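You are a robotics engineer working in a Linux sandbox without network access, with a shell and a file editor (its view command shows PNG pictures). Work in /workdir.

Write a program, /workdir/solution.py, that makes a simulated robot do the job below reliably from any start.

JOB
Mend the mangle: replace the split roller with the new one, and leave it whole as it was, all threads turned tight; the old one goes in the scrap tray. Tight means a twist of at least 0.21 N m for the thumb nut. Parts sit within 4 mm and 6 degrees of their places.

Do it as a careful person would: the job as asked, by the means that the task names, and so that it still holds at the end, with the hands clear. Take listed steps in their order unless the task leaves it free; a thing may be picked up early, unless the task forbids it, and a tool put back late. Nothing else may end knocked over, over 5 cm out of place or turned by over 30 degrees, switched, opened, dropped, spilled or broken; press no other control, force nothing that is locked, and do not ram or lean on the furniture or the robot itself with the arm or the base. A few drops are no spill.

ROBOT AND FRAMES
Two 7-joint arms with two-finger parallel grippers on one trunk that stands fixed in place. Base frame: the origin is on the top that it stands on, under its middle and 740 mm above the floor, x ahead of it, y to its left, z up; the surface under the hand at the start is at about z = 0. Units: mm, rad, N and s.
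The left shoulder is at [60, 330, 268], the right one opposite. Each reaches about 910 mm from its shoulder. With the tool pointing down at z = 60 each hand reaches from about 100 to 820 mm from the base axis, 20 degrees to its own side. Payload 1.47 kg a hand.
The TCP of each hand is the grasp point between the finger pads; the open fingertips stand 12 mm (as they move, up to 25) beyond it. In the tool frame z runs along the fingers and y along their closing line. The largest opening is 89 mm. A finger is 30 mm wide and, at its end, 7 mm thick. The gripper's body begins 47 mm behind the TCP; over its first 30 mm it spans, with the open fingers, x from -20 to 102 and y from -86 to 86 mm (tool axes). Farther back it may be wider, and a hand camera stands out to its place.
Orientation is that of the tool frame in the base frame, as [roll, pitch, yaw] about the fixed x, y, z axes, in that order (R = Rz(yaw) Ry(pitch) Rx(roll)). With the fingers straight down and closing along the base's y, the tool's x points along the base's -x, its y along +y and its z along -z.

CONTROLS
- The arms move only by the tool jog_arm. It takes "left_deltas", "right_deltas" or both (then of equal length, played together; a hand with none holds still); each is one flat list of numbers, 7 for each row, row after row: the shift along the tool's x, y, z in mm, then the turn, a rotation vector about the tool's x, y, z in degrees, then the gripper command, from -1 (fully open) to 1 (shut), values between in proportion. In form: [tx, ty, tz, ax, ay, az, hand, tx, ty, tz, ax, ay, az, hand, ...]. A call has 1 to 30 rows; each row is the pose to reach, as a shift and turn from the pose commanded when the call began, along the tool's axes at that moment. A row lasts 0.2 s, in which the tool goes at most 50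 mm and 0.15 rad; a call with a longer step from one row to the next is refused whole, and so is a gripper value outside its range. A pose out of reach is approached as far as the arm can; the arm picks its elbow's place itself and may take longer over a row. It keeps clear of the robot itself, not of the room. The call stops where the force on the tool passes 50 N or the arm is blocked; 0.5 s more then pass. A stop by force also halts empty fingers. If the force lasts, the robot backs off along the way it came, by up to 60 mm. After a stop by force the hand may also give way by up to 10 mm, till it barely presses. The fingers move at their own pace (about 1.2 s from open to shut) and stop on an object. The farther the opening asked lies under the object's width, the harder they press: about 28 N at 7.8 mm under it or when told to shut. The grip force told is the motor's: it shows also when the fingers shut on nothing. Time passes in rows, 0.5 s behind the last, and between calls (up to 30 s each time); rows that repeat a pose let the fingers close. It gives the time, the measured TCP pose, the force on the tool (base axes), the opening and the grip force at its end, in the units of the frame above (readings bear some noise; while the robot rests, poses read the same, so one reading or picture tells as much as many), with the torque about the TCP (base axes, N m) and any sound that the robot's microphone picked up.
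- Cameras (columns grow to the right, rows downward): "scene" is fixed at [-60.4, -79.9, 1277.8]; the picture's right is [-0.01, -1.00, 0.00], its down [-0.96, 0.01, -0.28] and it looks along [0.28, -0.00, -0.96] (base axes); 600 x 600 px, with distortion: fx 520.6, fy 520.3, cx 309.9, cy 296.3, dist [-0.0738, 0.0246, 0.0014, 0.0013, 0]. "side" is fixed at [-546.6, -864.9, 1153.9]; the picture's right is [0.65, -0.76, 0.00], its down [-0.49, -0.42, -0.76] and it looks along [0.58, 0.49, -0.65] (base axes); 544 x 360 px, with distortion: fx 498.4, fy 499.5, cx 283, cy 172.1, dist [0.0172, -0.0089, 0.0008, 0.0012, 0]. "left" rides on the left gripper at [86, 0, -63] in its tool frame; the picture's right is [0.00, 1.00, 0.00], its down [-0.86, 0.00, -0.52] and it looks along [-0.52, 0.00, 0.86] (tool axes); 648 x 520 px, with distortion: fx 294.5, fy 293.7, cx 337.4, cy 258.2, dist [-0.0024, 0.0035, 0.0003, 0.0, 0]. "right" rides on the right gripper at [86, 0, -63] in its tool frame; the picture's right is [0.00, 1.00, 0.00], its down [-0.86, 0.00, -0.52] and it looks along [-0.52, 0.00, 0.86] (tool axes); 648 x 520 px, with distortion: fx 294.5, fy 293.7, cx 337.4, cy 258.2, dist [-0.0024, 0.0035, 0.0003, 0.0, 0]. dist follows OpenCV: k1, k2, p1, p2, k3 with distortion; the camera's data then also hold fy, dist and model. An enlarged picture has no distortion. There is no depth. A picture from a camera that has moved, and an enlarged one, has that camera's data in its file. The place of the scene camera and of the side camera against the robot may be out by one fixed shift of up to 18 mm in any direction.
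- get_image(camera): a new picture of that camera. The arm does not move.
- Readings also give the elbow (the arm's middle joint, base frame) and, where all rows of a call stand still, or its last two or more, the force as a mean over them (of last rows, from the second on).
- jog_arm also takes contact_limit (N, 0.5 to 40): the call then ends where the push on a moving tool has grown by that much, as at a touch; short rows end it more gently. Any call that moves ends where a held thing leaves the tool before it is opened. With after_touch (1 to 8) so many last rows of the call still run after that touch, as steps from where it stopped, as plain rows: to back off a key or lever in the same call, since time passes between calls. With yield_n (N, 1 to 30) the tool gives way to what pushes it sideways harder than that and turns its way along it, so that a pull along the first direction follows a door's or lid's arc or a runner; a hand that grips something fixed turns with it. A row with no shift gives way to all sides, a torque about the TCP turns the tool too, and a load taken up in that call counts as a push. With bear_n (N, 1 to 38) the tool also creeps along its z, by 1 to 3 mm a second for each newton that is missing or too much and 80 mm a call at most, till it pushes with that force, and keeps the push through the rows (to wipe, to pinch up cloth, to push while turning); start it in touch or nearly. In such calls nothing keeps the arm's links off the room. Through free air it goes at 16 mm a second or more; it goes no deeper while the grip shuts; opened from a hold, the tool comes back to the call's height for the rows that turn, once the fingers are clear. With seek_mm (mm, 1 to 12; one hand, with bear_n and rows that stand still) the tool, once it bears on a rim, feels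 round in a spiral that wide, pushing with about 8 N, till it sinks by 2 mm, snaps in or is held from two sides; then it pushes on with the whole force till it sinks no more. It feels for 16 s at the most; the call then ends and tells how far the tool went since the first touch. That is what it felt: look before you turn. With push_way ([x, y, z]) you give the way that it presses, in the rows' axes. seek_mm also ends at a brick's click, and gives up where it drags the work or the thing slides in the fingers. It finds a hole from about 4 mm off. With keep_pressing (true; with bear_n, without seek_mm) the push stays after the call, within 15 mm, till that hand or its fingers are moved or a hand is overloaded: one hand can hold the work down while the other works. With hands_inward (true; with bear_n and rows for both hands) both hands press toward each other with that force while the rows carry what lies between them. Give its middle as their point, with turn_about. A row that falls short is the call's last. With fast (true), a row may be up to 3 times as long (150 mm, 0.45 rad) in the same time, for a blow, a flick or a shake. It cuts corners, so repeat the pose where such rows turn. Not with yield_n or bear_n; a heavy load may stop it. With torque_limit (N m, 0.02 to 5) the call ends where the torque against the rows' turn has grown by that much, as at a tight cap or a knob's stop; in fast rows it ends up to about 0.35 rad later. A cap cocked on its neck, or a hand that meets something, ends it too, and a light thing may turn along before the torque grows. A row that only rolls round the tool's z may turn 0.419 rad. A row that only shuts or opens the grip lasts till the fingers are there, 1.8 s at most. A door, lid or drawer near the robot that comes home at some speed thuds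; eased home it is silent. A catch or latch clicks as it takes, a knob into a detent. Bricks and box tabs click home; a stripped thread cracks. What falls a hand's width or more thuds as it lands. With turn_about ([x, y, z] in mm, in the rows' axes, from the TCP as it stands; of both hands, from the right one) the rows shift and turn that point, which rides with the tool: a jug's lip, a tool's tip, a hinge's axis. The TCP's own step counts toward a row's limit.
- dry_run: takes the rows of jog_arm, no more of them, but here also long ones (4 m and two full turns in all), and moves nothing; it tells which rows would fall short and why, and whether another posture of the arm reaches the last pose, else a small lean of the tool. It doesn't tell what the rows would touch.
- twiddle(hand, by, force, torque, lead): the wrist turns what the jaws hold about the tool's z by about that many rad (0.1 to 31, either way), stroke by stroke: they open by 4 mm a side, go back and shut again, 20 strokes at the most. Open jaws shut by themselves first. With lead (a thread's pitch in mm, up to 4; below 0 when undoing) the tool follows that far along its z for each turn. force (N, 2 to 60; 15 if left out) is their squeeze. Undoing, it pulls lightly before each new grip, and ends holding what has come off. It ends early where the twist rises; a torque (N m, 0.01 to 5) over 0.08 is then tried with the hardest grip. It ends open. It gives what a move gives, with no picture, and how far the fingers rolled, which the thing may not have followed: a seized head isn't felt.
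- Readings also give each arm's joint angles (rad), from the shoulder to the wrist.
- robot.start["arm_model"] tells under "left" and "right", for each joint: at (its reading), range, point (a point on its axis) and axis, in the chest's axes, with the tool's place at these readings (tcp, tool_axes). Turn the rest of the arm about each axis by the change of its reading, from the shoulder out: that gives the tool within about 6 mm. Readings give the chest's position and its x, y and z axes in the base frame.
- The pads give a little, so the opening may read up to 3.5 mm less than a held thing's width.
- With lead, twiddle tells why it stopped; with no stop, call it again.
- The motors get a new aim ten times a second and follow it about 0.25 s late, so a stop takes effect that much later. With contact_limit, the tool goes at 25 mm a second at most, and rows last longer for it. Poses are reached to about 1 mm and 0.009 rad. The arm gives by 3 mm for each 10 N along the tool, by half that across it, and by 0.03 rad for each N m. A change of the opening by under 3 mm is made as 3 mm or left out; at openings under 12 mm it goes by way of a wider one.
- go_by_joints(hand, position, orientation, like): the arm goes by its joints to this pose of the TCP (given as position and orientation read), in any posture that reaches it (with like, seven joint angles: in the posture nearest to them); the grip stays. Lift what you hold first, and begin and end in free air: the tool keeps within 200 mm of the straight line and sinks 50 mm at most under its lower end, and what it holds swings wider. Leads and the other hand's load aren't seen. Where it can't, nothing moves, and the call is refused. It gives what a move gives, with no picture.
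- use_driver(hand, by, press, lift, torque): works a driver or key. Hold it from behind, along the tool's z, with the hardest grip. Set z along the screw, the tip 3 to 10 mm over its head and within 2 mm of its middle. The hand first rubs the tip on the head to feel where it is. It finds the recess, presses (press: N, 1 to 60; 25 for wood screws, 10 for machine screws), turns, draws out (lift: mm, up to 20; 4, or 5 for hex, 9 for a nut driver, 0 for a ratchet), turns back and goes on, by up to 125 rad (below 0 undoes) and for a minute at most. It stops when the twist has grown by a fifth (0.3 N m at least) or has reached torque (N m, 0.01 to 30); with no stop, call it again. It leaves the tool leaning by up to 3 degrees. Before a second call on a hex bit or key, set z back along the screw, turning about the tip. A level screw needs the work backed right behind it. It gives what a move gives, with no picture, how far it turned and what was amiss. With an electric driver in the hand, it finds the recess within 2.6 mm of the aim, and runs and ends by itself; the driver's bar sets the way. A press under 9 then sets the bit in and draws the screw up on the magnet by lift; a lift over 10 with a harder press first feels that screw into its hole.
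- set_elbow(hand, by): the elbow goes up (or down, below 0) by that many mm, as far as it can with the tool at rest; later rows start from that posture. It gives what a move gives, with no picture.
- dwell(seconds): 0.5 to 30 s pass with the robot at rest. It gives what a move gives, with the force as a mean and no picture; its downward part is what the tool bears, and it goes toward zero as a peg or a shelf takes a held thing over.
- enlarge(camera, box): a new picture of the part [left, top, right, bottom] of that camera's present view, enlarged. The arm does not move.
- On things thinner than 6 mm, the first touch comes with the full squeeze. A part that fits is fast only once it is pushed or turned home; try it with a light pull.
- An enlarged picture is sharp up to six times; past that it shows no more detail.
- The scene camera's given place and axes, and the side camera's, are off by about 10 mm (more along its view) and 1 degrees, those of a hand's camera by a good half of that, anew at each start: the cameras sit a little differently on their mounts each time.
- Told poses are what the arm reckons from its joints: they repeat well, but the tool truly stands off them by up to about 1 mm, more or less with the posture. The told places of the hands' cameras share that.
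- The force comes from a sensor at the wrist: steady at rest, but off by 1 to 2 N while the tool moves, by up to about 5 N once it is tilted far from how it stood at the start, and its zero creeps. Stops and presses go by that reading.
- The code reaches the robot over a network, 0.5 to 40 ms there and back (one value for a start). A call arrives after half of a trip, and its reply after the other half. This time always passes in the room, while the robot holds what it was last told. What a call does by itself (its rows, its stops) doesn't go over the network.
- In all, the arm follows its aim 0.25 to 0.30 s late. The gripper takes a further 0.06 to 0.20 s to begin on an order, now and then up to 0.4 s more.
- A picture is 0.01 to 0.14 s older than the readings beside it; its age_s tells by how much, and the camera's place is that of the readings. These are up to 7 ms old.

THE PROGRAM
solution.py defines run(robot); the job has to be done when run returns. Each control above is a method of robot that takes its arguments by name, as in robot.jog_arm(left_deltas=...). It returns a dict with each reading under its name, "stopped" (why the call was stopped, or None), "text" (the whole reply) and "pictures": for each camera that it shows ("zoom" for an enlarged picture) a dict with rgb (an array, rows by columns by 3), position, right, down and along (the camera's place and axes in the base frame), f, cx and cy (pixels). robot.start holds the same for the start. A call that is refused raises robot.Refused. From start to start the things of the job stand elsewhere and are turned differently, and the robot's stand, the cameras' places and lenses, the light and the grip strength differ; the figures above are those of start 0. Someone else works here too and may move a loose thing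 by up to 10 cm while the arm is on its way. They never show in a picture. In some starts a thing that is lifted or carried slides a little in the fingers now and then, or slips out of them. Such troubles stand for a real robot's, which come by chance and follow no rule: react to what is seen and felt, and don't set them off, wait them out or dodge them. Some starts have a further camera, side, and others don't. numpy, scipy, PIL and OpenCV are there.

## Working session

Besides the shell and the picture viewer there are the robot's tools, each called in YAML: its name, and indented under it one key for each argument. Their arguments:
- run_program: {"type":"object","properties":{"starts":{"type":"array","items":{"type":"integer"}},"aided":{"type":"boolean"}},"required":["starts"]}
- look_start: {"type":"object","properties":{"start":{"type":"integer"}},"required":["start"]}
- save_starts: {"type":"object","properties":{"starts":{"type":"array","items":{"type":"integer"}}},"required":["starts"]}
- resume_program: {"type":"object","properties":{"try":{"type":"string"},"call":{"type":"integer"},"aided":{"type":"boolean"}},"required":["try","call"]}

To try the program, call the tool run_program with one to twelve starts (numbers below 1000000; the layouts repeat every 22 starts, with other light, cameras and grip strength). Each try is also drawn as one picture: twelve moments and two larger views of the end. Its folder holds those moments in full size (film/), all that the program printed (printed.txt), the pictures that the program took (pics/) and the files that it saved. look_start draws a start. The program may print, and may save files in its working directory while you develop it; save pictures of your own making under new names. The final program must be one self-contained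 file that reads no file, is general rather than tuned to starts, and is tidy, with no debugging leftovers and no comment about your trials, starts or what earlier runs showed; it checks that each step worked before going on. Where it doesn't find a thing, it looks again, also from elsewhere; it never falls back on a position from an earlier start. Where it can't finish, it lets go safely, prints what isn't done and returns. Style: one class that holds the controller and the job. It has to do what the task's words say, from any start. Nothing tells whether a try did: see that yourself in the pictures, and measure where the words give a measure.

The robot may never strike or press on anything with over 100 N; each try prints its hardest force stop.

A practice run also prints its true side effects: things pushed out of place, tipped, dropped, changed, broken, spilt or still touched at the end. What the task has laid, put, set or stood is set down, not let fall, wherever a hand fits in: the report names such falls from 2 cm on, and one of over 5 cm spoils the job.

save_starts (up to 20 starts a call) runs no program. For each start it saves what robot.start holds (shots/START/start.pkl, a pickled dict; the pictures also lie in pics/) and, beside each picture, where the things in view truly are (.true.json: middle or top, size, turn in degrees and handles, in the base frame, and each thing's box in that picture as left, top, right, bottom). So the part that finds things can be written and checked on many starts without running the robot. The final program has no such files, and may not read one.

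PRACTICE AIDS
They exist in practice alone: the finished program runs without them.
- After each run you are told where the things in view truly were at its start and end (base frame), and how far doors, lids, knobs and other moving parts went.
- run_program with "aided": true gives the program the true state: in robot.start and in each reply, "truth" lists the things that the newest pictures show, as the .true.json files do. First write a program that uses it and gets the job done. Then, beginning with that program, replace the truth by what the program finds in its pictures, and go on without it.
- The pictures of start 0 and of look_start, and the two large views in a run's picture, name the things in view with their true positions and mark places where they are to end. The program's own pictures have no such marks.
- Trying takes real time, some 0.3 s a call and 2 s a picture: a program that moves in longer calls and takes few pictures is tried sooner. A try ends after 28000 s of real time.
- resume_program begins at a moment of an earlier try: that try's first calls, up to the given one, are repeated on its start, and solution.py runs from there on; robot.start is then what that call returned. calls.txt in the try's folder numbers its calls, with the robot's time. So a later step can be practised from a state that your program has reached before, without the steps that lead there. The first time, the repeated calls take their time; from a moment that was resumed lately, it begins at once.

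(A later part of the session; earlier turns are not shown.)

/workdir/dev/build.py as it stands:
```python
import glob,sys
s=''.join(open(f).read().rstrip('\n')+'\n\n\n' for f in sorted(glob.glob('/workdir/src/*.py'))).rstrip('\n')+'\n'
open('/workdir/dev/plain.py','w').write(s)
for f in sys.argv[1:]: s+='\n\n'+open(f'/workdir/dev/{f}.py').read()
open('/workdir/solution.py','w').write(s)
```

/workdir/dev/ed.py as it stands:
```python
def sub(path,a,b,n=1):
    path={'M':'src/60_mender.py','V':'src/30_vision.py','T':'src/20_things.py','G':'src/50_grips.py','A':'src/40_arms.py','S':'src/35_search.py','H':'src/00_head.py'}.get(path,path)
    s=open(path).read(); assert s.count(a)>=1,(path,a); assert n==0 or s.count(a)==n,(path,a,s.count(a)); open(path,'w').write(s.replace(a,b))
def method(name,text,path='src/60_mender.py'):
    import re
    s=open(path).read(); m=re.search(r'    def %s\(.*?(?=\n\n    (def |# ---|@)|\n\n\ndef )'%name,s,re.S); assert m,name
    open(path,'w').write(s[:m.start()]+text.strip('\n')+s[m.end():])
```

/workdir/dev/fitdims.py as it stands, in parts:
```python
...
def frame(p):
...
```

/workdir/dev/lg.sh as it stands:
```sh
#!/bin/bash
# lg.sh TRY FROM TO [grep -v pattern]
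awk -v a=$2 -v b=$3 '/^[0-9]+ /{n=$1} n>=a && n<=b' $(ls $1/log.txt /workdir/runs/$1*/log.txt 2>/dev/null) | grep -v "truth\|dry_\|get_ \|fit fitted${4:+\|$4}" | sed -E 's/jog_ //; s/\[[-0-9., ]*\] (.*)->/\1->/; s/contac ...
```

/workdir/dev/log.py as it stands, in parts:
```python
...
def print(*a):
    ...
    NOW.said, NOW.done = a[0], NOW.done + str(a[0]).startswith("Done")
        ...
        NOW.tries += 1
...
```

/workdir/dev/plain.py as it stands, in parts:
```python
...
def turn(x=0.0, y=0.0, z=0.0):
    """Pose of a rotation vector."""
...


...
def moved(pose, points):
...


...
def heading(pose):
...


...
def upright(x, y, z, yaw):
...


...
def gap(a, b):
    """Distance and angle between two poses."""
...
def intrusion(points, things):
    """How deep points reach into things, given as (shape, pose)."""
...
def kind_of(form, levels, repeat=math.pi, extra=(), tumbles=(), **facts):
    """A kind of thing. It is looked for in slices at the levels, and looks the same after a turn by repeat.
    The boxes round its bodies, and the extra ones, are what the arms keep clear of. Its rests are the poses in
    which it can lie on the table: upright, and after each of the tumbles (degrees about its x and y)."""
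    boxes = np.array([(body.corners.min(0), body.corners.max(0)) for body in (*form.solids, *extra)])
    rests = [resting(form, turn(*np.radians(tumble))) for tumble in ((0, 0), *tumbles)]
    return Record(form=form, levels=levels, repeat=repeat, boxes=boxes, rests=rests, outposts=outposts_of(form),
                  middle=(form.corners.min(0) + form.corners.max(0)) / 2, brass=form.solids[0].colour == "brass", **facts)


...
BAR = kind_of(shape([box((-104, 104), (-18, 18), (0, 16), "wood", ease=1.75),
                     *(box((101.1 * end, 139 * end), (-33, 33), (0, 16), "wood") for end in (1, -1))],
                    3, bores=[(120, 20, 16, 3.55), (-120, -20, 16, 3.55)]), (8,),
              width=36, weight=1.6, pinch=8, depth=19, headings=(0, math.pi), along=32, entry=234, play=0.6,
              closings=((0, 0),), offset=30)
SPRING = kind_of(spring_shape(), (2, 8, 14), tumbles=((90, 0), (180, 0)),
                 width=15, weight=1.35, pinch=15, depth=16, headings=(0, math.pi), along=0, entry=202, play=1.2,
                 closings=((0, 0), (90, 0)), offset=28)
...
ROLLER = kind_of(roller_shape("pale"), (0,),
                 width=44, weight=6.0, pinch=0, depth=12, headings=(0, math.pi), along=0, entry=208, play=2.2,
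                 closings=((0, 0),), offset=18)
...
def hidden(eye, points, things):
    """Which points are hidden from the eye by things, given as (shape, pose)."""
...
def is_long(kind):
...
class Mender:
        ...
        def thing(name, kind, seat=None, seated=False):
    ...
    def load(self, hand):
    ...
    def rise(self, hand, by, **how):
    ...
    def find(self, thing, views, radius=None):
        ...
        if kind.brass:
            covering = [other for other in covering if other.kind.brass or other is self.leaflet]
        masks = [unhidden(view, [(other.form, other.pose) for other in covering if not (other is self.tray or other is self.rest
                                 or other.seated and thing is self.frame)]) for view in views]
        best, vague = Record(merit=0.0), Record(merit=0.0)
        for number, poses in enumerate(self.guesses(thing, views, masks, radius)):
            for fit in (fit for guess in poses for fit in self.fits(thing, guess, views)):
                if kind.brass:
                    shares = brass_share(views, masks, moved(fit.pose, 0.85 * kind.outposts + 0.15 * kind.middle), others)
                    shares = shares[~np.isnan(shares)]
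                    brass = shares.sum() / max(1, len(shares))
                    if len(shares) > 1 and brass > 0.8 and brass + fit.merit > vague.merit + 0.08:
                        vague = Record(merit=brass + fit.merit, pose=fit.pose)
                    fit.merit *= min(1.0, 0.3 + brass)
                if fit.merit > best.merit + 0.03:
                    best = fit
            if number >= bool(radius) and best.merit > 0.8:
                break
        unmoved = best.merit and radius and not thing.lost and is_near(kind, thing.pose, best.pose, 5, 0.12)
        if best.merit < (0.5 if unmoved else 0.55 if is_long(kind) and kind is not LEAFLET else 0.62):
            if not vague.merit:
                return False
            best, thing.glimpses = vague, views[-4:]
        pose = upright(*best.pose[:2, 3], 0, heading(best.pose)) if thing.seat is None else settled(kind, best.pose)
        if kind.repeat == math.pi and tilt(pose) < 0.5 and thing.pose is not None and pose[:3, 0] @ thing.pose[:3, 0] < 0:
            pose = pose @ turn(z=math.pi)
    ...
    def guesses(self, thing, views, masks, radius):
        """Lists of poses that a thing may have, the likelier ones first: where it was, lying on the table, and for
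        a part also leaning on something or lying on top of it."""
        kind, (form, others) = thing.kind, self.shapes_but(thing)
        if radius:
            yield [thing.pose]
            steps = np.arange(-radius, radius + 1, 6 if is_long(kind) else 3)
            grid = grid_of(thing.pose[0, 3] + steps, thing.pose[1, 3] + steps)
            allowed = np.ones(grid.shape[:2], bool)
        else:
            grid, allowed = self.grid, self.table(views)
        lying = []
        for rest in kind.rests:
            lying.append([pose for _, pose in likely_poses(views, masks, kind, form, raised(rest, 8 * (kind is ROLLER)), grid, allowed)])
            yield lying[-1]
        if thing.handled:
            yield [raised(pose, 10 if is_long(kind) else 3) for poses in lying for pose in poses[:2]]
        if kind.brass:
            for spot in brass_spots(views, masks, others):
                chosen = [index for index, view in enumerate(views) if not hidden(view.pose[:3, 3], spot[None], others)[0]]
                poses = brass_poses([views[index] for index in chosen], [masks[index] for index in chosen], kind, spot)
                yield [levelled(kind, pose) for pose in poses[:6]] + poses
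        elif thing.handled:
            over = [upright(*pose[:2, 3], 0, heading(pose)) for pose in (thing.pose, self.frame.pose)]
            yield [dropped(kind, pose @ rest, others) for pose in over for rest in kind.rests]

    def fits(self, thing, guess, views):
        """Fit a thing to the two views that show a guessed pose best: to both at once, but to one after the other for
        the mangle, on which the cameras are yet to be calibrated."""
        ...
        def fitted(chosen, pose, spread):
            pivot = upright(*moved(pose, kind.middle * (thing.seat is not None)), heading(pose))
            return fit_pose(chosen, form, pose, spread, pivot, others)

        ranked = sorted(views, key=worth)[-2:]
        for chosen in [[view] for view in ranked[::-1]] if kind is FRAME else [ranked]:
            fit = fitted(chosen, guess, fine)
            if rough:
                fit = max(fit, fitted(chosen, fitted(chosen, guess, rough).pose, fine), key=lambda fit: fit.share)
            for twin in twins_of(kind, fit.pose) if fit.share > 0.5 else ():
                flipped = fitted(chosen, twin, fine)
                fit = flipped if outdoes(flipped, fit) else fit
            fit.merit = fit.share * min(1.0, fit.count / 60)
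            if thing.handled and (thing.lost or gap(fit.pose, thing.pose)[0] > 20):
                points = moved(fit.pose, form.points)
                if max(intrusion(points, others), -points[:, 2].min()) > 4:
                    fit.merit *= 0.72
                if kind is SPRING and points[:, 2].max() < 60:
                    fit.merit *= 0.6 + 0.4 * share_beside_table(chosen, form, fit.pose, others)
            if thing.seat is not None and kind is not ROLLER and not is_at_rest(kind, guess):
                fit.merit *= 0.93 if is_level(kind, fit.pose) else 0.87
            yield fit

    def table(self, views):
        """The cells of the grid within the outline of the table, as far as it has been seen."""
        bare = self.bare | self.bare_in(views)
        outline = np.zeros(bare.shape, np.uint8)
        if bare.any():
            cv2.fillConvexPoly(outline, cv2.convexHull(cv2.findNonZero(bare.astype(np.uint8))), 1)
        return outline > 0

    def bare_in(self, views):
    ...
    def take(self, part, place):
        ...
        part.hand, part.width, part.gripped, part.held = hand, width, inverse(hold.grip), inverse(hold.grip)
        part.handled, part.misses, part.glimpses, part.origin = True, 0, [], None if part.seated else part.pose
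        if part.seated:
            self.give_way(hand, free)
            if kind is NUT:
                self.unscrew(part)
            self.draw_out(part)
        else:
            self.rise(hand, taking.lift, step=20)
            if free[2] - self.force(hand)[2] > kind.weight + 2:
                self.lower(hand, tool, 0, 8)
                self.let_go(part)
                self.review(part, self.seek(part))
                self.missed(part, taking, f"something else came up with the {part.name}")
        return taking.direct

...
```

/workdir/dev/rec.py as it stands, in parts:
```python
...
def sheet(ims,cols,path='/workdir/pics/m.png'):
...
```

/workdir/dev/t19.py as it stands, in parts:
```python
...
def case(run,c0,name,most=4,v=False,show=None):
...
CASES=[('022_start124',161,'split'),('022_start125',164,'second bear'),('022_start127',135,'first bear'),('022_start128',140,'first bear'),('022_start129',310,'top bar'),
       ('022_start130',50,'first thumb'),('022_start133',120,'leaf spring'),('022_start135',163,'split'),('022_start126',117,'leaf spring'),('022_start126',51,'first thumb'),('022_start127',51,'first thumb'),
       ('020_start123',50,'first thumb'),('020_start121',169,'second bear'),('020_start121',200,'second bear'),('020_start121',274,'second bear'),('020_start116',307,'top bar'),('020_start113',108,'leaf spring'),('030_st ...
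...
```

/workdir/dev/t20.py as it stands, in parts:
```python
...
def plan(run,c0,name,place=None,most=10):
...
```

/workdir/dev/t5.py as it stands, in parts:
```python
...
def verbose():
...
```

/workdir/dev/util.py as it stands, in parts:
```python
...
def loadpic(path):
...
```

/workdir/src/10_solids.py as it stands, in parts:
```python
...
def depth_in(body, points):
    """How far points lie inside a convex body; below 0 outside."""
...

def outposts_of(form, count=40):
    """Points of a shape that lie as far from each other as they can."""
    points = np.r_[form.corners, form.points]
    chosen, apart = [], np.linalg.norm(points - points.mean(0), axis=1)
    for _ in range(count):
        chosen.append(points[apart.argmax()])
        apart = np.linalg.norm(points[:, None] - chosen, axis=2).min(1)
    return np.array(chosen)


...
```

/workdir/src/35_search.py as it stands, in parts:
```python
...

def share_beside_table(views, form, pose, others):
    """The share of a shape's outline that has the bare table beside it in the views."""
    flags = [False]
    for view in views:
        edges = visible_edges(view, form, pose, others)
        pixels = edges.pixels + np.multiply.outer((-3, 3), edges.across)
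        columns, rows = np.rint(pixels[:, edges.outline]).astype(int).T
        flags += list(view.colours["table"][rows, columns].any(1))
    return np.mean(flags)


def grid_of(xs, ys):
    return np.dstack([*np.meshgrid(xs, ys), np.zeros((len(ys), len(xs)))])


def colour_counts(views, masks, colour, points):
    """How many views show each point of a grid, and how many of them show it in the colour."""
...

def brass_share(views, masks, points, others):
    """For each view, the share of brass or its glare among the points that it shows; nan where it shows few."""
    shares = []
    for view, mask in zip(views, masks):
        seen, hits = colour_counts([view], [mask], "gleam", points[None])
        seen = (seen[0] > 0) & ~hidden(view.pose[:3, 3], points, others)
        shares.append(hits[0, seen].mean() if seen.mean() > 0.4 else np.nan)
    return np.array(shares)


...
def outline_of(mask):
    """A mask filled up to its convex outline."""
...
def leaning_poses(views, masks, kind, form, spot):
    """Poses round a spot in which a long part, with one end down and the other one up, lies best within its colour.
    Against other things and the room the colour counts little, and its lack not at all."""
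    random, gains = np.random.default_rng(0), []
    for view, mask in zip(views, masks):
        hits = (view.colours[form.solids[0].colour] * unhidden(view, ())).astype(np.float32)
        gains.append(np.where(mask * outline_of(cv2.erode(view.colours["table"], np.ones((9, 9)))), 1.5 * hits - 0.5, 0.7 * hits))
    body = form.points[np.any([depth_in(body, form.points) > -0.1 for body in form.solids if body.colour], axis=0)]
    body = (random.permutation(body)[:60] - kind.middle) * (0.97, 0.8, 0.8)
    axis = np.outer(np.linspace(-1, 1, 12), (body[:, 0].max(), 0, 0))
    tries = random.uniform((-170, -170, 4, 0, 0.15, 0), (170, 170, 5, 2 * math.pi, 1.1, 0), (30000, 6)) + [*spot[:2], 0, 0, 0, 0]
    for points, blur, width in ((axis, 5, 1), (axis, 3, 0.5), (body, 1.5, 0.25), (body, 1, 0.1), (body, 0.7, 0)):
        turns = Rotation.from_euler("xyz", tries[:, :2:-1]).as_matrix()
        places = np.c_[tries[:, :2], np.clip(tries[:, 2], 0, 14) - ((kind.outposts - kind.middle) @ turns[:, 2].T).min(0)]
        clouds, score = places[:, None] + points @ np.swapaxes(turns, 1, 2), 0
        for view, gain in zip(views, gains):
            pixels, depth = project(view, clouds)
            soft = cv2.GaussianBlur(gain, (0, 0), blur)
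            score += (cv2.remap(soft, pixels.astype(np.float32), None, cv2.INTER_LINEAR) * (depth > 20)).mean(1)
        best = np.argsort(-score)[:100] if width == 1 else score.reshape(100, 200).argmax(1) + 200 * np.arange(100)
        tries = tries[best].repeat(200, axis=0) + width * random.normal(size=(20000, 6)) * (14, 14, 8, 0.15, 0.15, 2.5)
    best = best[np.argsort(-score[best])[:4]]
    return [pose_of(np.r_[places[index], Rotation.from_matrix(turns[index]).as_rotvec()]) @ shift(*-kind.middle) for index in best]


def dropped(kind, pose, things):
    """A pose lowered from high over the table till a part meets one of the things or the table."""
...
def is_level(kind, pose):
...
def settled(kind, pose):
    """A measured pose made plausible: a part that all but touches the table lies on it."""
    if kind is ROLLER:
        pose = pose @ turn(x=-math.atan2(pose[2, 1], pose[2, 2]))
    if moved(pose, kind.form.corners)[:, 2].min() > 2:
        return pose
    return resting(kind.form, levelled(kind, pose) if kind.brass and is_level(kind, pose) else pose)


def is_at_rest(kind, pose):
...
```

```bash
cd /workdir && python3 - <<'E'
import sys,re; sys.path.insert(0,'dev')
from ed import *
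F='src/35_search.py'; S='src/10_solids.py'
sub(S,'''def outposts_of(form, count=40):
    """Points of a shape that lie as far from each other as they can."""
    points = np.r_[form.corners, form.points]
    chosen''','''def inner_points(form):
    """Points scattered through the bodies of a shape that have a colour."""
    points = np.random.default_rng(0).uniform(form.corners.min(0), form.corners.max(0), (9000, 3))
    return points[np.any([depth_in(body, points) > 0.8 for body in form.solids if body.colour], axis=0)]


def outposts_of(points, count=40):
    """Those of the points that lie as far from each other as they can."""
    chosen''')
sub('T','''    return Record(form=form, levels=levels, repeat=repeat, boxes=boxes, rests=rests, outposts=outposts_of(form),
''','''    return Record(form=form, levels=levels, repeat=repeat, boxes=boxes, rests=rests,
                  outposts=outposts_of(np.r_[form.corners, form.points]),
''')
sub(F,'''    body = form.points[np.any([depth_in(body, form.points) > -0.1 for body in form.solids if body.colour], axis=0)]
    body = (random.permutation(body)[:60] - kind.middle) * (0.97, 0.8, 0.8)
''','''    body = outposts_of(inner_points(form)) - kind.middle
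''')
s=open(F).read(); a=s.index('def share_beside_table'); b=s.index('def grid_of(')
s=s[:a]+s[b:]
s=s.replace('''def brass_share(views, masks, points, others):
    """For each view, the share of brass or its glare among the points that it shows; nan where it shows few."""
    shares = []
    for view, mask in zip(views, masks):
        seen, hits = colour_counts([view], [mask], "gleam", points[None])
        seen = (seen[0] > 0) & ~hidden(view.pose[:3, 3], points, others)
        shares.append(hits[0, seen].mean() if seen.mean() > 0.4 else np.nan)
    return np.array(shares)
''','''def colour_shares(views, masks, colour, points, others):
    """For each view that shows enough of the points, the share of them that have a colour."""
    shares = []
    for view, mask in zip(views, masks):
        seen, hits = colour_counts([view], [mask], colour, points[None])
        seen = (seen[0] > 0) & ~hidden(view.pose[:3, 3], points, others)
        if seen.mean() > 0.4:
            shares.append(hits[0, seen].mean())
    return shares
''')
s=s.replace('''    if kind is ROLLER:
        return None, [8, 6, 6, 0.001, 0.05, 0.06]
''','''    if kind is ROLLER:
        return None, [8, 6, 6, 0.001, 0.06, 0.06]
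''')
open(F,'w').write(s)
sub('M','''                    shares = brass_share(views, masks, moved(fit.pose, 0.85 * kind.outposts + 0.15 * kind.middle), others)
                    shares = shares[~np.isnan(shares)]
                    brass = shares.sum() / max(1, len(shares))
''','''                    shares = colour_shares(views, masks, "gleam", moved(fit.pose, 0.85 * kind.outposts + 0.15 * kind.middle), others)
                    brass = sum(shares) / max(1, len(shares))
''')
sub('M','''                    fit.merit *= min(1.0, 0.3 + brass)
''','''                    fit.merit *= min(1.0, 0.3 + brass)
                elif thing.handled:
                    shares = colour_shares(views, masks, thing.form.solids[0].colour, moved(fit.pose, inner_points(thing.form)[:80]), others)
                    fit.merit *= min(1.0, 0.5 + np.mean(shares or 1))
''')
sub('M','''                if kind is SPRING and points[:, 2].max() < 60:
                    fit.merit *= 0.6 + 0.4 * share_beside_table(chosen, form, fit.pose, others)
''','')
sub('M','''            yield [dropped(kind, pose @ rest, others) for pose in over for rest in kind.rests]
''','''            yield [dropped(kind, pose @ rest, others) for pose in over for rest in kind.rests]
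            if len(views) > 1:
                yield leaning_poses(views, masks, kind, form, self.frame.pose[:3, 3])
''')
sub('M','''            pivot = upright(*moved(pose, kind.middle * (thing.seat is not None)), heading(pose))
''','''            pivot = upright(*moved(pose, kind.middle * (thing.seat is not None)), heading(pose))
            pivot = pivot @ turn(y=-math.asin(pose[2, 0]) if is_long(kind) else 0)
''')
sub('M','''        bare = self.bare | self.bare_in(views)
        outline = np.zeros(bare.shape, np.uint8)
        if bare.any():
            cv2.fillConvexPoly(outline, cv2.convexHull(cv2.findNonZero(bare.astype(np.uint8))), 1)
        return outline > 0
''','''        return outline_of(self.bare | self.bare_in(views)) > 0
''')
E
grep -n "outposts_of\|brass_share" src/* dev/mock.py; python3 dev/build.py log >/dev/null; python3 - <<'E'
s=open('/workdir/dev/t19.py').read()
s=s.replace("CASES=[","CASES=[('033_start137',162,'split'),('033_start144',179,'split'),('033_start143',170,'leaf spring'),('033_start141',481,'top bar'),('033_start141',391,'leaf spring'),('033_start140',202,'new'),\n")
open('/workdir/dev/t19.py','w').write(s)
E
time python3 dev/t19.py
```

```text
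src/10_solids.py:81:def outposts_of(points, count=40):
src/20_things.py:66:                  outposts=outposts_of(np.r_[form.corners, form.points]),
src/35_search.py:148:    body = outposts_of(inner_points(form)) - kind.middle
137 162 split 2 views True (223.5 -6.1 93.6 | 0.0 40.9 64.8) mid [223.  -6.  94.] rest False vague False truth ([225.0, -4.0, 94.0], -115.0) 2.4s
144 179 split 3 views True (374.7 -1.1 86.0 | 0.0 36.6 63.1) mid [375.  -1.  86.] rest False vague False truth ([375.0, -1.0, 86.0], 63.0) 2.7s
143 170 leaf spring 4 views True (254.1 41.8 92.4 | 8.0 45.9 30.6) mid [262.  45. 100.] rest False vague False truth ([262.0, 45.0, 100.0], -149.0) 6.7s
141 481 top bar 1 views True (258.8 7.4 0.0 | 0.0 -0.0 99.4) mid [259.   7.   8.] rest True vague False truth ([257.0, 11.0, 17.0], -81.0) 1.0s
141 391 leaf spring 1 views True (322.4 -456.4 7.5 | 90.0 -0.0 -179.5) mid [ 322. -445.    8.] rest True vague False truth ([322.0, -446.0, 8.0], -179.0) 0.6s
140 202 new 4 views True (155.2 -25.6 45.7 | -0.0 1.0 97.8) mid [155. -26.  46.] rest False vague False truth ([339.0, -239.0, 22.0], 29.0) 2.7s
124 161 split 1 views True (376.4 87.4 23.2 | 0.0 -0.7 93.8) mid [376.  87.  23.] rest False vague False truth ([376.0, 85.0, 22.0], -87.0) 1.7s
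125 164 second bear 1 views True (336.7 -357.9 14.6 | -123.7 90.0 0.0) mid [ 322. -336.   14.] rest True vague False truth ([322.0, -337.0, 15.0], 135.0) 2.4s
127 135 first bear 2 views True (433.6 264.5 27.6 | 173.6 75.2 -100.6) mid [435. 290.  21.] rest False vague False truth ([435.0, 290.0, 20.0], -92.0) 4.6s
128 140 first bear 1 views True (371.3 178.1 14.9 | -90.0 0.0 -134.9) mid [390. 160.  15.] rest True vague False truth ([390.0, 160.0, 15.0], -135.0) 1.0s
129 310 top bar 1 views True (268.2 -47.2 8.6 | 13.6 -0.3 110.2) mid [270. -47.  16.] rest False vague False truth ([270.0, -46.0, 17.0], -70.0) 1.0s
130 50 first thumb 5 views True (225.2 116.4 217.2 | 1.0 -0.0 -51.6) mid [225. 116. 226.] rest False vague False truth ([224.0, 116.0, 227.0], -28.0) 2.4s
133 120 leaf spring 1 views True (427.8 140.6 7.5 | 90.0 0.0 -99.9) mid [417. 143.   8.] rest True vague False truth ([418.0, 142.0, 8.0], -100.0) 0.7s
135 163 split 1 views True (362.9 362.0 23.9 | 0.0 1.1 -161.5) mid [363. 362.  24.] rest False vague False truth ([361.0, 360.0, 22.0], 18.0) 0.2s
126 117 leaf spring 1 views True (505.9 -7.4 8.5 | 89.7 1.1 -164.8) mid [503.   3.   9.] rest False vague False truth ([502.0, 2.0, 8.0], 15.0) 1.5s
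126 51 first thumb 1 views True (466.4 54.0 0.0 | 0.0 0.0 1.0) mid [466.  54.   8.] rest True vague False truth ([468.0, 52.0, 9.0], 87.0) 0.1s
127 51 first thumb 1 views True (94.7 238.4 2.3 | -11.7 11.7 -0.7) mid [ 96. 240.  10.] rest False vague False truth ([97.0, 241.0, 9.0], 123.0) 0.4s
123 50 first thumb 4 views True (674.3 -170.6 14.9 | -90.0 -69.3 -29.9) mid [ 679. -163.   15.] rest False vague False truth ([678.0, -161.0, 18.0], 151.0) 1.8s
121 169 second bear 2 views True (334.0 -139.6 14.4 | -116.5 -90.0 0.0) mid [ 346. -116.   14.] rest True vague False truth ([346.0, -116.0, 15.0], -116.0) 4.8s
121 200 second bear 1 views True (363.4 -545.3 14.4 | -83.5 -90.0 0.0) mid [ 360. -520.   14.] rest True vague False truth ([360.0, -520.0, 15.0], -83.0) 1.6s
121 274 second bear 1 views True (315.2 -126.6 14.6 | -98.0 90.0 0.0) mid [ 312. -101.   14.] rest True vague False truth ([311.0, -100.0, 15.0], 98.0) 1.4s
116 307 top bar 1 views True (419.8 188.3 0.0 | 0.0 -0.0 -10.1) mid [420. 188.   8.] rest True vague False truth ([419.0, 188.0, 8.0], -10.0) 0.1s
113 108 leaf spring 1 views True (189.3 3.3 180.8 | 178.9 1.6 81.4) mid [189.   3. 170.] rest False vague False truth ([190.0, 4.0, 170.0], -98.0) 2.1s
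130 50 first thumb 5 views True (224.7 116.3 218.3 | -0.6 -0.9 46.5) mid [224. 116. 227.] rest False vague False truth ([224.0, 116.0, 227.0], -28.0) 2.4s
127 135 first bear 1 views True (434.1 266.3 14.6 | -87.7 90.0 0.0) mid [435. 292.  14.] rest True vague False truth ([435.0, 290.0, 20.0], -92.0) 1.3s
128 140 first bear 1 views True (401.9 149.9 0.0 | 0.0 0.0 48.6) mid [402. 150.  26.] rest True vague False truth ([390.0, 160.0, 15.0], -135.0) 2.4s
real	1m33.166s
user	2m29.959s
sys	0m3.081s
```

```bash
cd /workdir && grep "find new" runs/033_start140/log.txt | cut -c1-160 | sed -n 2,24p; cat > /tmp/q.py <<'E'
import sys,warnings; warnings.simplefilter('ignore'); sys.path.insert(0,'/workdir/dev')
from t19 import *
verbose()
case('033_start141',481,'top bar',1)
r=load('033_start140'); keys=[k for k in sorted(r.files) if k[0]>202][:4]
sheet([cv2.resize(loadpic(r.files[k])['rgb'],None,fx=0.6,fy=0.6,interpolation=cv2.INTER_AREA) for k in keys],4)
print([[ (t['centre'],t['yaw'],t['tilt']) for t in r.replies[k[0]]['truth'] if 'new' in t['name'] or 'frame' in t['name']] for k in keys])
E
python3 /tmp/q.py
```

```text
      find new roller True 150 [166, 170] (348.3 -350.6 32.9 | 0.0 0.1 0.0) was (349.2 -350.7 33.1 | 0.0 -0.0 -0.5) shares [0.87]
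      find new roller True 150 [194] (348.5 -349.9 33.5 | 0.0 0.3 0.1) was (348.3 -350.6 32.9 | 0.0 0.1 0.0) shares [0.85]
      find new roller False 260 [208]  was (329.0 -157.3 22.0 | 0.0 0.0 60.8) shares [0.72, 0.71, 0.54]
      find new roller False 260 [208, 211]  was (329.0 -157.3 22.0 | 0.0 0.0 60.8) shares [0.75, 0.74, 0.41]
      find new roller False 260 [208, 211, 214]  was (329.0 -157.3 22.0 | 0.0 0.0 60.8) shares [0.75, 0.74, 0.43]
      find new roller False None [211, 214, 217]  was (329.0 -157.3 22.0 | 0.0 0.0 60.8) shares [0.74, 0.44, 0.2]
      find new roller False None [214, 217, 221]  was (329.0 -157.3 22.0 | 0.0 0.0 60.8) shares [0.74, 0.41, 0.13]
      find new roller False None [217, 221, 224]  was (329.0 -157.3 22.0 | 0.0 0.0 60.8) shares [0.74, 0.41, 0.13]
      find new roller False None [221, 224, 227]  was (329.0 -157.3 22.0 | 0.0 0.0 60.8) shares [0.74, 0.41, 0.13]
      find new roller False None [224, 227, 231]  was (329.0 -157.3 22.0 | 0.0 0.0 60.8) shares [0.74, 0.41, 0.13]
      find new roller False None [227, 231, 235]  was (329.0 -157.3 22.0 | 0.0 0.0 60.8) shares [0.74, 0.41, 0.2]
      find new roller False None [231, 235, 241]  was (329.0 -157.3 22.0 | 0.0 0.0 60.8) shares [0.74, 0.41, 0.2]
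      find new roller False None [235, 241, 244]  was (329.0 -157.3 22.0 | 0.0 0.0 60.8) shares [0.74, 0.41, 0.2]
      find new roller False None [241, 244, 249]  was (329.0 -157.3 22.0 | 0.0 0.0 60.8) shares [0.74, 0.41, 0.2]
      find new roller True 260 [252] (336.2 -238.2 24.4 | 0.0 -1.4 30.4) was (329.0 -157.3 22.0 | 0.0 0.0 60.8) shares [0.86, 0.52, 0.21]
      find new roller True 150 [255] (339.1 -239.1 22.4 | 0.0 -0.2 29.2) was (336.2 -238.2 24.4 | 0.0 -1.4 30.4) shares [0.88]
     fit (258.8 7.4 -0.0 | 0.0 -0.0 99.4) 0.83 266
     fit (258.8 7.3 -0.0 | 0.0 -0.0 99.4) 0.83 266
     fit (255.7 9.3 5.2 | 14.8 0.5 99.6) 0.95 221
     fit (255.4 9.4 5.5 | 15.8 0.5 99.6) 0.95 201
     fit (255.8 8.6 3.7 | 15.2 0.9 99.7) 0.93 248
     fit (241.7 10.1 15.9 | 7.8 -0.5 99.3) 0.39 276
     fit (255.4 9.6 5.8 | 15.7 0.4 99.6) 0.94 210
     fit (255.7 8.8 4.0 | 15.3 0.8 99.7) 0.95 242
     fit (182.2 -35.3 181.2 | -0.6 -2.7 96.9) 0.25 190
     fit (172.4 -43.6 196.4 | -1.9 3.8 95.5) 0.45 165
     fit (172.5 -43.2 196.7 | -1.6 3.7 95.3) 0.42 154
141 481 top bar 1 views True (258.8 7.4 0.0 | 0.0 -0.0 99.4) mid [259.   7.   8.] rest True vague False truth ([257.0, 11.0, 17.0], -81.0) 0.9s
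[[([176.0, -29.0, 117.0], -82.0, 0), ([339.0, -239.0, 22.0], 29.0, 35)], [([176.0, -29.0, 117.0], -82.0, 0), ([339.0, -239.0, 22.0], 29.0, 35)], [([176.0, -29.0, 117.0], -82.0, 0), ([339.0, -239.0, 22.0], 29.0, 35)], [([176.0, -29.0, 117.0], -82.0, 0), ([339.0, -239.0, 22.0], 29.0, 35)]]
```

View /workdir/pics/m.png

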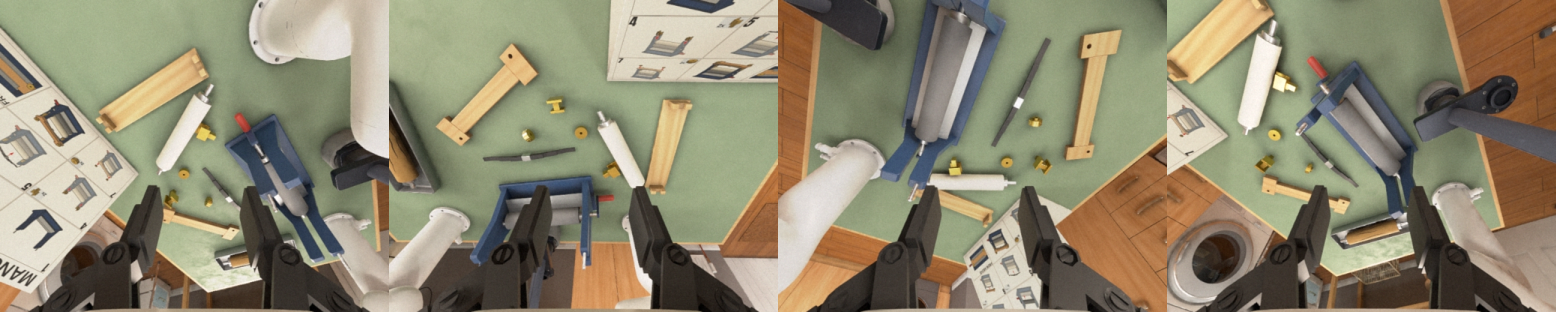

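```bash
cd /workdir && python3 - <<'E'
import sys,re; sys.path.insert(0,'dev')
from ed import *
sub('M','''            if thing.handled and (thing.lost or gap(fit.pose, thing.pose)[0] > 20):
                points = moved(fit.pose, form.points)
                if max(intrusion(points, others), -points[:, 2].min()) > 4:
                    fit.merit *= 0.72
            if thing.seat is not None and kind is not ROLLER and not is_at_rest(kind, guess):
                fit.merit *= 0.93 if is_level(kind, fit.pose) else 0.87
''','''            if thing.handled and (thing.lost or thing.misses or gap(fit.pose, thing.pose)[0] > 20):
                points = moved(fit.pose, form.points)
                firm = [other for other in others if kind.brass or other[0].solids[0].colour != "brass"]
                fit.merit *= np.interp(max(intrusion(points, firm), -points[:, 2].min()), (3.5, 4.5, 8, 14), (1, 0.75, 0.72, 0.4))
            if thing.seat is not None and kind is not ROLLER and not is_at_rest(kind, guess):
                fit.merit *= 0.93 if kind is BAR or is_level(kind, fit.pose) else 0.87
''')
E
python3 dev/build.py log >/dev/null; time python3 dev/t19.py | cut -c1-170; cat dev/t20.py
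```

```text
137 162 split 2 views True (223.5 -6.1 93.6 | 0.0 40.9 64.8) mid [223.  -6.  94.] rest False vague False truth ([225.0, -4.0, 94.0], -115.0) 2.3s
144 179 split 3 views True (374.7 -1.1 86.0 | 0.0 36.6 63.1) mid [375.  -1.  86.] rest False vague False truth ([375.0, -1.0, 86.0], 63.0) 2.8s
143 170 leaf spring 4 views True (254.1 41.8 92.4 | 8.0 45.9 30.6) mid [262.  45. 100.] rest False vague False truth ([262.0, 45.0, 100.0], -149.0) 6.4s
141 481 top bar 1 views True (255.7 9.3 9.7 | 14.8 0.5 99.6) mid [258.  10.  17.] rest False vague False truth ([257.0, 11.0, 17.0], -81.0) 0.9s
141 391 leaf spring 1 views True (322.4 -456.4 7.5 | 90.0 -0.0 -179.5) mid [ 322. -445.    8.] rest True vague False truth ([322.0, -446.0, 8.0], -179.0) 0.5s
140 202 new 1 views True (339.8 -239.5 28.6 | 0.0 3.8 29.7) mid [ 340. -239.   29.] rest False vague False truth ([339.0, -239.0, 22.0], 29.0) 1.3s
124 161 split 1 views True (376.4 87.4 23.2 | 0.0 -0.7 93.8) mid [376.  87.  23.] rest False vague False truth ([376.0, 85.0, 22.0], -87.0) 0.2s
125 164 second bear 1 views True (336.7 -357.9 14.6 | -123.7 90.0 0.0) mid [ 322. -336.   14.] rest True vague False truth ([322.0, -337.0, 15.0], 135.0) 2.3s
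127 135 first bear 2 views True (433.6 264.5 27.6 | 173.6 75.2 -100.6) mid [435. 290.  21.] rest False vague False truth ([435.0, 290.0, 20.0], -92.0) 4.2s
128 140 first bear 1 views True (371.3 178.1 14.9 | -90.0 0.0 -134.9) mid [390. 160.  15.] rest True vague False truth ([390.0, 160.0, 15.0], -135.0) 1.0s
129 310 top bar 1 views True (268.2 -47.2 8.6 | 13.6 -0.3 110.2) mid [270. -47.  16.] rest False vague False truth ([270.0, -46.0, 17.0], -70.0) 0.9s
130 50 first thumb 5 views True (225.2 116.4 217.2 | 1.0 -0.0 -51.6) mid [225. 116. 226.] rest False vague False truth ([224.0, 116.0, 227.0], -28.0) 2.0s
133 120 leaf spring 1 views True (427.8 140.6 7.5 | 90.0 0.0 -99.9) mid [417. 143.   8.] rest True vague False truth ([418.0, 142.0, 8.0], -100.0) 0.5s
135 163 split 1 views True (362.9 362.0 23.9 | 0.0 1.1 -161.5) mid [363. 362.  24.] rest False vague False truth ([361.0, 360.0, 22.0], 18.0) 0.2s
126 117 leaf spring 1 views True (505.9 -7.4 8.5 | 89.7 1.1 -164.8) mid [503.   3.   9.] rest False vague False truth ([502.0, 2.0, 8.0], 15.0) 1.2s
126 51 first thumb 1 views True (466.4 54.0 0.0 | 0.0 0.0 1.0) mid [466.  54.   8.] rest True vague False truth ([468.0, 52.0, 9.0], 87.0) 0.1s
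127 51 first thumb 1 views True (94.7 238.4 2.3 | -11.7 11.7 -0.7) mid [ 96. 240.  10.] rest False vague False truth ([97.0, 241.0, 9.0], 123.0) 0.4s
123 50 first thumb 4 views True (674.3 -170.6 14.9 | -90.0 -69.3 -29.9) mid [ 679. -163.   15.] rest False vague False truth ([678.0, -161.0, 18.0], 151.0) 1.7s
121 169 second bear 2 views True (334.0 -139.6 14.4 | -116.5 -90.0 0.0) mid [ 346. -116.   14.] rest True vague False truth ([346.0, -116.0, 15.0], -116.0) 4.8s
121 200 second bear 1 views True (363.4 -545.3 14.4 | -83.5 -90.0 0.0) mid [ 360. -520.   14.] rest True vague False truth ([360.0, -520.0, 15.0], -83.0) 1.6s
121 274 second bear 1 views True (315.2 -126.6 14.6 | -98.0 90.0 0.0) mid [ 312. -101.   14.] rest True vague False truth ([311.0, -100.0, 15.0], 98.0) 1.3s
116 307 top bar 1 views True (419.8 188.3 0.0 | 0.0 -0.0 -10.1) mid [420. 188.   8.] rest True vague False truth ([419.0, 188.0, 8.0], -10.0) 0.1s
113 108 leaf spring 1 views True (189.3 3.3 180.8 | 178.9 1.6 81.4) mid [189.   3. 170.] rest False vague False truth ([190.0, 4.0, 170.0], -98.0) 1.9s
130 50 first thumb 5 views True (224.7 116.3 218.3 | -0.6 -0.9 46.5) mid [224. 116. 227.] rest False vague False truth ([224.0, 116.0, 227.0], -28.0) 2.5s
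127 135 first bear 1 views True (434.1 266.3 14.6 | -87.7 90.0 0.0) mid [435. 292.  14.] rest True vague False truth ([435.0, 290.0, 20.0], -92.0) 1.3s
128 140 first bear 1 views True (401.9 149.9 0.0 | 0.0 0.0 48.6) mid [402. 150.  26.] rest True vague False truth ([390.0, 160.0, 15.0], -135.0) 2.3s
import sys,warnings,time; warnings.simplefilter('ignore'); sys.path.insert(0,'/workdir/dev')
from t19 import *
def plan(run,c0,name,place=None,most=10):
    m,part,views=case(run,c0,name,most=most)
    for t in m.things:
        t.__dict__.setdefault('misses',0); t.__dict__.setdefault('glimpses',[]); t.__dict__.setdefault('width',None)
    before=[t.pose for t in m.things]; t0=time.time(); m.review(part,views)
    print('   review %.1fs'%(time.time()-t0),[(t.name,P.gap(b,t.pose)[0].round(1)) for t,b in zip(m.things,before) if b is not None and P.gap(b,t.pose)[0]>2.5])
    t0=time.time(); print('   holds',[len(m.holds_on(part,s)) for s in range(3)],'%.1fs'%(time.time()-t0))
    t0=time.time(); tk=m.takings(part,m.tray if part is m.old else m.frame,False)
    print('   takings',len(tk),'%.1fs'%(time.time()-t0),[(k.hand,round(k.cost),k.direct,k.hold.width,brief(k.hold.tool)) for k in tk[:2]])
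    return m,part,tk
if __name__=='__main__':
    for c in CASES[:9]+CASES[11:12]: plan(*c)
real	1m19.501s
user	2m11.504s
sys	0m1.910s
```

```bash
cd /workdir && cat > /tmp/q.py <<'E'
import sys; sys.path.insert(0,'/workdir/dev')
from t20 import *
for c in CASES[:4]: plan(*c)
E
python3 /tmp/q.py | cut -c1-260; cat src/40_arms.py | sed -n 95,170p
```

```text
137 162 split 2 views True (223.5 -6.1 93.6 | 0.0 40.9 64.8) mid [223.  -6.  94.] rest False vague False truth ([225.0, -4.0, 94.0], -115.0) 2.2s
   review 1.8s [('first thumb nut', np.float64(2.6)), ('second thumb nut', np.float64(7.6)), ('first bearing block', np.float64(2.5))]
   holds [0, 196, 136] 0.1s
   takings 32 0.9s [('left', 9, True, 44, '(234.1 16.4 90.4 | 180.0 52.9 64.8)'), ('left', 10, True, 44, '(232.6 13.3 90.9 | 180.0 40.9 64.8)')]
144 179 split 3 views True (374.7 -1.1 86.0 | 0.0 36.6 63.1) mid [375.  -1.  86.] rest False vague False truth ([375.0, -1.0, 86.0], 63.0) 2.6s
   review 3.1s []
   holds [2, 365, 233] 0.1s
   takings 4 0.0s [('right', 5, True, 44, '(377.9 5.3 95.6 | -180.0 -36.6 -116.9)'), ('right', 5, True, 44, '(377.9 5.3 95.6 | 180.0 36.6 63.1)')]
143 170 leaf spring 4 views True (254.1 41.8 92.4 | 8.0 45.9 30.6) mid [262.  45. 100.] rest False vague False truth ([262.0, 45.0, 100.0], -149.0) 6.4s
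   review 1.8s []
   holds [0, 0, 32] 0.0s
   takings 32 2.1s [('left', 88, False, 16, '(272.6 47.6 118.6 | 173.5 -31.0 -151.8)'), ('left', 90, False, 16, '(272.6 47.6 118.6 | -173.5 31.0 28.2)')]
141 481 top bar 1 views True (255.7 9.3 9.7 | 14.8 0.5 99.6) mid [258.  10.  17.] rest False vague False truth ([257.0, 11.0, 17.0], -81.0) 0.9s
   review 0.8s [('scrap tray', np.float64(4.0))]
   holds [2, 14, 88] 0.0s
   takings 4 0.1s [('right', 4, True, 36, '(257.1 42.3 35.5 | -165.2 0.5 99.6)'), ('right', 7, True, 36, '(267.8 -20.8 36.1 | 165.2 -0.5 -80.4)')]
    tools = links[:, 6] @ arm.tool
    axes = np.einsum("njab,jb->nja", links[:, :, :3, :3], arm.axes)
    points = np.einsum("njab,jb->nja", links[:, :, :3, :3], arm.points) + links[:, :, :3, 3]
    slopes = np.concatenate([np.cross(axes, tools[:, None, :3, 3] - points) / 300, axes], axis=2)
    turns = Rotation.from_matrix(goals[:, :3, :3] @ np.swapaxes(tools[:, :3, :3], 1, 2)).as_rotvec()
    miss = np.c_[(goals[:, :3, 3] - tools[:, :3, 3]) / 300, turns]
    step = (slopes @ np.linalg.solve(np.swapaxes(slopes, 1, 2) @ slopes + 1e-4 * np.eye(6), miss[..., None]))[..., 0]
    step *= 0.4 / np.maximum(np.abs(step).max(1, keepdims=True), 0.4)
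    return angles + step, np.abs(miss).max(1) < 0.01


def within_limits(arm, angles):
    return ((angles > arm.limits[0]) & (angles < arm.limits[1])).all(-1)


def follow(arm, starts, paths):
    """The joint angles along paths of tool poses, and which of the poses are reached."""
    longest = max(map(len, paths))
    paths = np.array([[*path, *[path[-1]] * (longest - len(path))] for path in paths])
    angles, trace = np.broadcast_to(starts, (len(paths), 7)), []
    for goals in np.swapaxes(paths, 0, 1):
        for _ in range(3):
            angles, reached = step_towards(arm, angles, goals)
        trace.append((angles, reached & within_limits(arm, angles)))
    return [np.stack(column, axis=1) for column in zip(*trace)]


def postures(arm, goals, swivel):
    """Elbow-up joint angles for tool poses, with the elbow swung sideways by about the swivel, and which are reached."""
    goals = np.array(goals)
    angles = np.tile([0.0, 0.0, 0.0, 1.6, 0.0, 1.54, 0.0], (len(goals), 1))
    angles[:, 0] = arm.mirror * np.arctan2(goals[:, 1, 3] - arm.shoulder[1], goals[:, 0, 3] - arm.shoulder[0]) + swivel
    angles[:, 2] = -swivel
    rolls = np.swapaxes(link_poses(arm, angles)[:, 6] @ arm.tool, 1, 2) @ goals
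    angles[:, 6] = np.arctan2(rolls[:, 1, 0], rolls[:, 0, 0]) * (arm.axes[6] @ arm.tool[:3, 2])
    for _ in range(12):
        angles, reached = step_towards(arm, angles, goals)
    angles[:, 6] = wrapped(angles[:, 6])
    return angles, reached & within_limits(arm, angles)


def awkwardness(arm, angles):
    """About how many seconds of detour it is worth to avoid a posture."""
    spare = np.minimum(angles - arm.limits[0], arm.limits[1] - angles).min(-1)
    return 2.5 * np.maximum(np.abs(angles[..., 2]) - 0.5, 0) ** 2 + 8 * np.maximum(0.3 - spare, 0)


def routes(arm, start, goal):
    """Ways of the tool from start to goal: up, round the arm's base and down, with the hand turning either way."""
    offsets = np.array([start[:2, 3], goal[:2, 3]]) - arm.shoulder[:2]
    radii, bearings = np.hypot(*offsets.T), np.arctan2(offsets[:, 1], offsets[:, 0])
    change = Rotation.from_matrix(goal[:3, :3] @ start[:3, :3].T)
    yaw = wrapped(2 * math.atan2(*change.as_quat()[2:]))
    lean = (Rotation.from_rotvec(-yaw * UP) * change).as_rotvec()
    length = math.hypot(radii[1] - radii[0], radii.max() * (bearings[1] - bearings[0]))
    lowest = max(start[2, 3], goal[2, 3])
    found = []
    levels = {max(lowest, level) for level in (0, 170, 335, 400)}
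    spans = ((0, 1), (0.3, 0.7), (0, 0.3), (0.7, 1), (0, 0.6), (0.4, 1))
    for height, (up, down), swing in itertools.product(levels, spans, (yaw, yaw - math.copysign(2 * math.pi, yaw))):
        knots = np.array([(0, start[2, 3]), (up, height), (down, height), (1, goal[2, 3])])
        stops = [knots[-1:]]
        for a, b in zip(knots[-2::-1], knots[:0:-1]):
            share, rise = b - a
            rows = max(math.hypot(share * length, rise) / 44, share * (abs(swing) + np.linalg.norm(lean)) / 0.14)
            stops.insert(0, np.linspace(a, b, math.ceil(rows), endpoint=False))
        shares, heights = np.concatenate([knots[:1], np.concatenate(stops)[1:-1], knots[-1:]])[1:].T
        path = np.tile(np.eye(4), (len(shares), 1, 1))
        spins = Rotation.from_rotvec(np.outer(shares, swing * UP)) * Rotation.from_rotvec(np.outer(shares, lean))
        radius, bearing = np.interp(shares, (0, 1), radii), np.interp(shares, (0, 1), bearings)
        path[:, :3, :3] = spins.as_matrix() @ start[:3, :3]
        path[:, :3, 3] = np.c_[arm.shoulder[0] + radius * np.cos(bearing), arm.shoulder[1] + radius * np.sin(bearing), heights]
        found.append(list(path))
    return found
```

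```bash
cd /workdir && python3 - <<'E'
import sys,re; sys.path.insert(0,'dev')
from ed import *
sub('M','''            self.rise(hand, taking.lift, step=20)
''','''            self.rise(hand, taking.lift, step=20, **{} if is_level(kind, part.pose) else {"contact_limit": kind.weight + 8})
''')
E
cat dev/mkresume.py dev/e5.py; head -c 600 dev/state.py; echo; W=130 dev/lg.sh 033_start147 55 80 | grep -v " fit "
```

```text
"""mkresume.py TRY:CALL ... ; prints the real call numbers to resume at"""
import sys,pickle,base64,zlib,glob,re
D={}
for a in sys.argv[1:]:
    name,n=a.split(':'); n=int(n); d=glob.glob(f'/workdir/runs/{name}*')[0]
    rec=pickle.load(open(d+'/record.pkl','rb')); first=rec['replies'][0].get('first',0)
    start={k:v for k,v in rec['replies'][0].items() if k in('arm_model','chest position','chest axes')}
    rep=rec['replies'][n-first]; t=rep['t']
    real=[int(l.split()[0]) for l in open(d+'/calls.txt') if l[0].isdigit() and abs(float(l.split()[1])-t)<0.06 and rep['name'] in l]
    D[t]=(n,start,rec['states'][n]); print(d.split('/')[-1],n,'-> real',real,'t',t)
blob=base64.b64encode(zlib.compress(pickle.dumps(D))).decode()
open('/workdir/dev/state.py','w').write(f'''import base64, zlib
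def run(robot):
    D = pickle.loads(zlib.decompress(base64.b64decode("{blob}")))
    NOW.n, start, blob = D[min(D, key=lambda t: abs(t - robot.start["t"]))]
    try:
        r = Logged(robot); r.start = {{**start, **robot.start, 'pictures': {{h: dict(position=[0,0,0],right=[1,0,0],down=[0,1,0],along=[0,0,1]) for h in HANDS}}}}; REPLIES[0].update(start, first=NOW.n)
        NOW.mender = Mender(r); restore(NOW.mender, blob)
        for t in NOW.mender.things: t.width = t.width or getattr(t.kind, "width", None)
        body(NOW.mender)
    except Exception:
        note(traceback.format_exc()); print("ABORT", traceback.format_exc().splitlines()[-1])
    finally:
        print("cpu %.0f t %s" % (NOW.total, NOW.mender.reply.get("t")))
        pickle.dump(dict(fits=FITS, replies=REPLIES, states=STATES), open("record.pkl", "wb"))
''')
NOW.longest = 400
def body(m):
    part = next((t for t in m.things if t.lost or t.hand), m.new)
    m.back_off(part)
    m.bring(part, m.tray if part is m.old else m.frame); print("OK", part.name)
    m.finish()
import base64, zlib
def run(robot):
    D = pickle.loads(zlib.decompress(base64.b64decode("eJzsXXlATN37n0hZIkvIVtmzJ1uW7pmIKWu2JESror0pEZpshRAi2ZJ9DdlKuWeEEJKlZB9JRalBKFp+M3PPne69c4fxLt/f+36/zh+azvOZuc/n2c45qfMI1Ld8MlbjSMeSSEMe1++G7PWYWMl34Y0cXZ39+AbeXn5ufDcvz8hZEgRIjJaO7TxIvuB64y7S4Rxen8DbBzr7SbEyuFj2eRweh8N44SwVy2cVcHSxAs7ZObyeva/HbA8vJ2f3SKmy6u7OLnzZq1r2fELV3Jvb33b6aMiD11e1nvPQujcPXDLheXW35fHA50Mlu+J7NeKB6KQTwm0NOvFA9arpo0vF2TxhrfdP0ou1TZ3D6/jae851JpkI63qZb+wWFsHjohcyDYUcY+vqy81f8richZm5+5Z3dVaOhUclnzvszBset97IZLV9nn1+hP0W6lbUM9dZMvtEYOkSNFsJVqKlt5ebJ5/UkjseGYrL38Ni0J+J+8o86cLjBhxEL3zVZF4mx
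55 t116 R take>unscrew 5r {'cl': 5} -> [130.0,10.5,254.3] (-0.0 -0.2 -144.8) F[-2.6,-1.4,-1.9] T[-0.03,-0.03,-0.01] w29.7 
56 t118 R rise>move 3r {'cl': 8.6} -> [131.1,10.8,268.2] (0.0 0.0 -144.9) F[-0.4,-0.2,-0.9] T[0.03,-0.06,-0.01] w29.7 
57 t118 R rise>move 1r -> [130.5,10.8,282.0] (-0.1 0.0 -144.9) F[-0.6,-0.1,-0.8] T[0.01,-0.1,-0.01] w29.7 
##### FORCED SLIP first thumb nut [329.0,107.5,88.2] 0.0
59 t123 R carry>go 9r -> [329.0,107.5,88.2] (0.0 0.0 169.8) F[-0.44,-0.26,0.06] T[0.03,-0.07,-0.01] w0.0 the held thing left the t
##### Trying again: the first thumb nut has slipped out of the fingers.
60 t124 R back_off>grip 1r -> [329.0,107.5,88.1] (0.0 0.0 169.8) F[-0.41,-0.22,0.12] T[0.03,-0.09,-0.01] w41.6 
62 t125 R bring>back_off 3r -> [328.5,107.4,164.1] (-0.1 0.0 169.7) F[-0.6,0.2,0.0] T[-0.03,-0.1,-0.01] w41.6 
64 t128 R look_at>go 8r -> [172.5,107.5,339.5] (-0.1 0.3 179.9) F[0.1,0.0,0.1] T[0.0,0.01,-0.01] w41.6 
 find first thumb nut False 260 [65] was (329.0 107.5 0.0 | 0.0 0.0 169.8) shares [0.0]
67 t135 R look_at>go 30r -> [406.7,-27.6,340.3] (0.1 0.0 -60.1) F[-0.7,-0.1,0.2] T[0.01,-0.11,-0.02] w41.6 
68 t136 R look_at>go 1r -> [406.4,-27.2,340.4] (0.1 0.0 -60.0) F[-0.7,0.0,0.1] T[-0.01,-0.11,-0.01] w41.6 
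 find first thumb nut True 260 [65,69] (268.2 37.2 0.0 | 0.0 0.0 1.6) was (329.0 107.5 0.0 | 0.0 0.0 169.8) shares [0.82,0.8,0.77]
##### Done: take off the first thumb nut.
71 t139 R approach>go 7r -> [249.1,-201.9,325.4] (0.3 0.0 -70.2) F[-0.6,-0.1,0.0] T[0.01,-0.11,0.0] w41.6 
 mangle (189.6 -95.7 -0.1 | 0.0 -0.0 109.7) seen True mount [ 0.3 2.86 -0.14] [ 0.16 0.17 -0.08]
74 t140 R take>move 2r -> [249.0,-202.4,283.1] (-0.0 -0.1 -70.3) F[-0.5,0.2,0.2] T[-0.03,-0.1,-0.02] w41.6 
75 t142 R take>move 8r {'cl': 5} -> [249.3,-202.0,246.3] (-0.0 -0.1 -70.3) F[-0.4,-0.1,0.2] T[0.01,-0.06,0.0] w41.6 
76 t144 R take>grip 1r -> [249.9,-201.7,246.3] (0.1 -0.1 -70.3) F[1.15,0.36,0.1] T[0.04,-0.12,-0.01] w30.0 
79 t149 R unscrew>stroke 19r -> [249.8,-203.1,246.6] (0.1 0.3 -163.7) F[1.8,-1.4,0.1] T[-0.13,-0.19,0.01] w29.7 
80 t157 R unscrew>stroke 30r -> [250.0,-203.2,247.6] (0.1 0.0 -163.7) F[3.6,-5.7,0.0] T[-0.02,-0.17,-0.04] w29.7 
```

```bash
cd /workdir && python3 dev/mkresume.py 033_start147:59 033_start137:162 033_start143:170 033_start144:179 && python3 dev/build.py log state e5 && python3 dev/mock.py 0 2>&1 | tail -3
```

```text
033_start147 59 -> real [60] t 122.6
033_start137 162 -> real [163] t 332.7
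033_start143 170 -> real [174] t 307.1
033_start144 179 -> real [182] t 332.1
== start 0: bad [] notes 0 sim 593 cpu 30 calls 350 pics 53 real 36 expo 164 high 0 J 0
```

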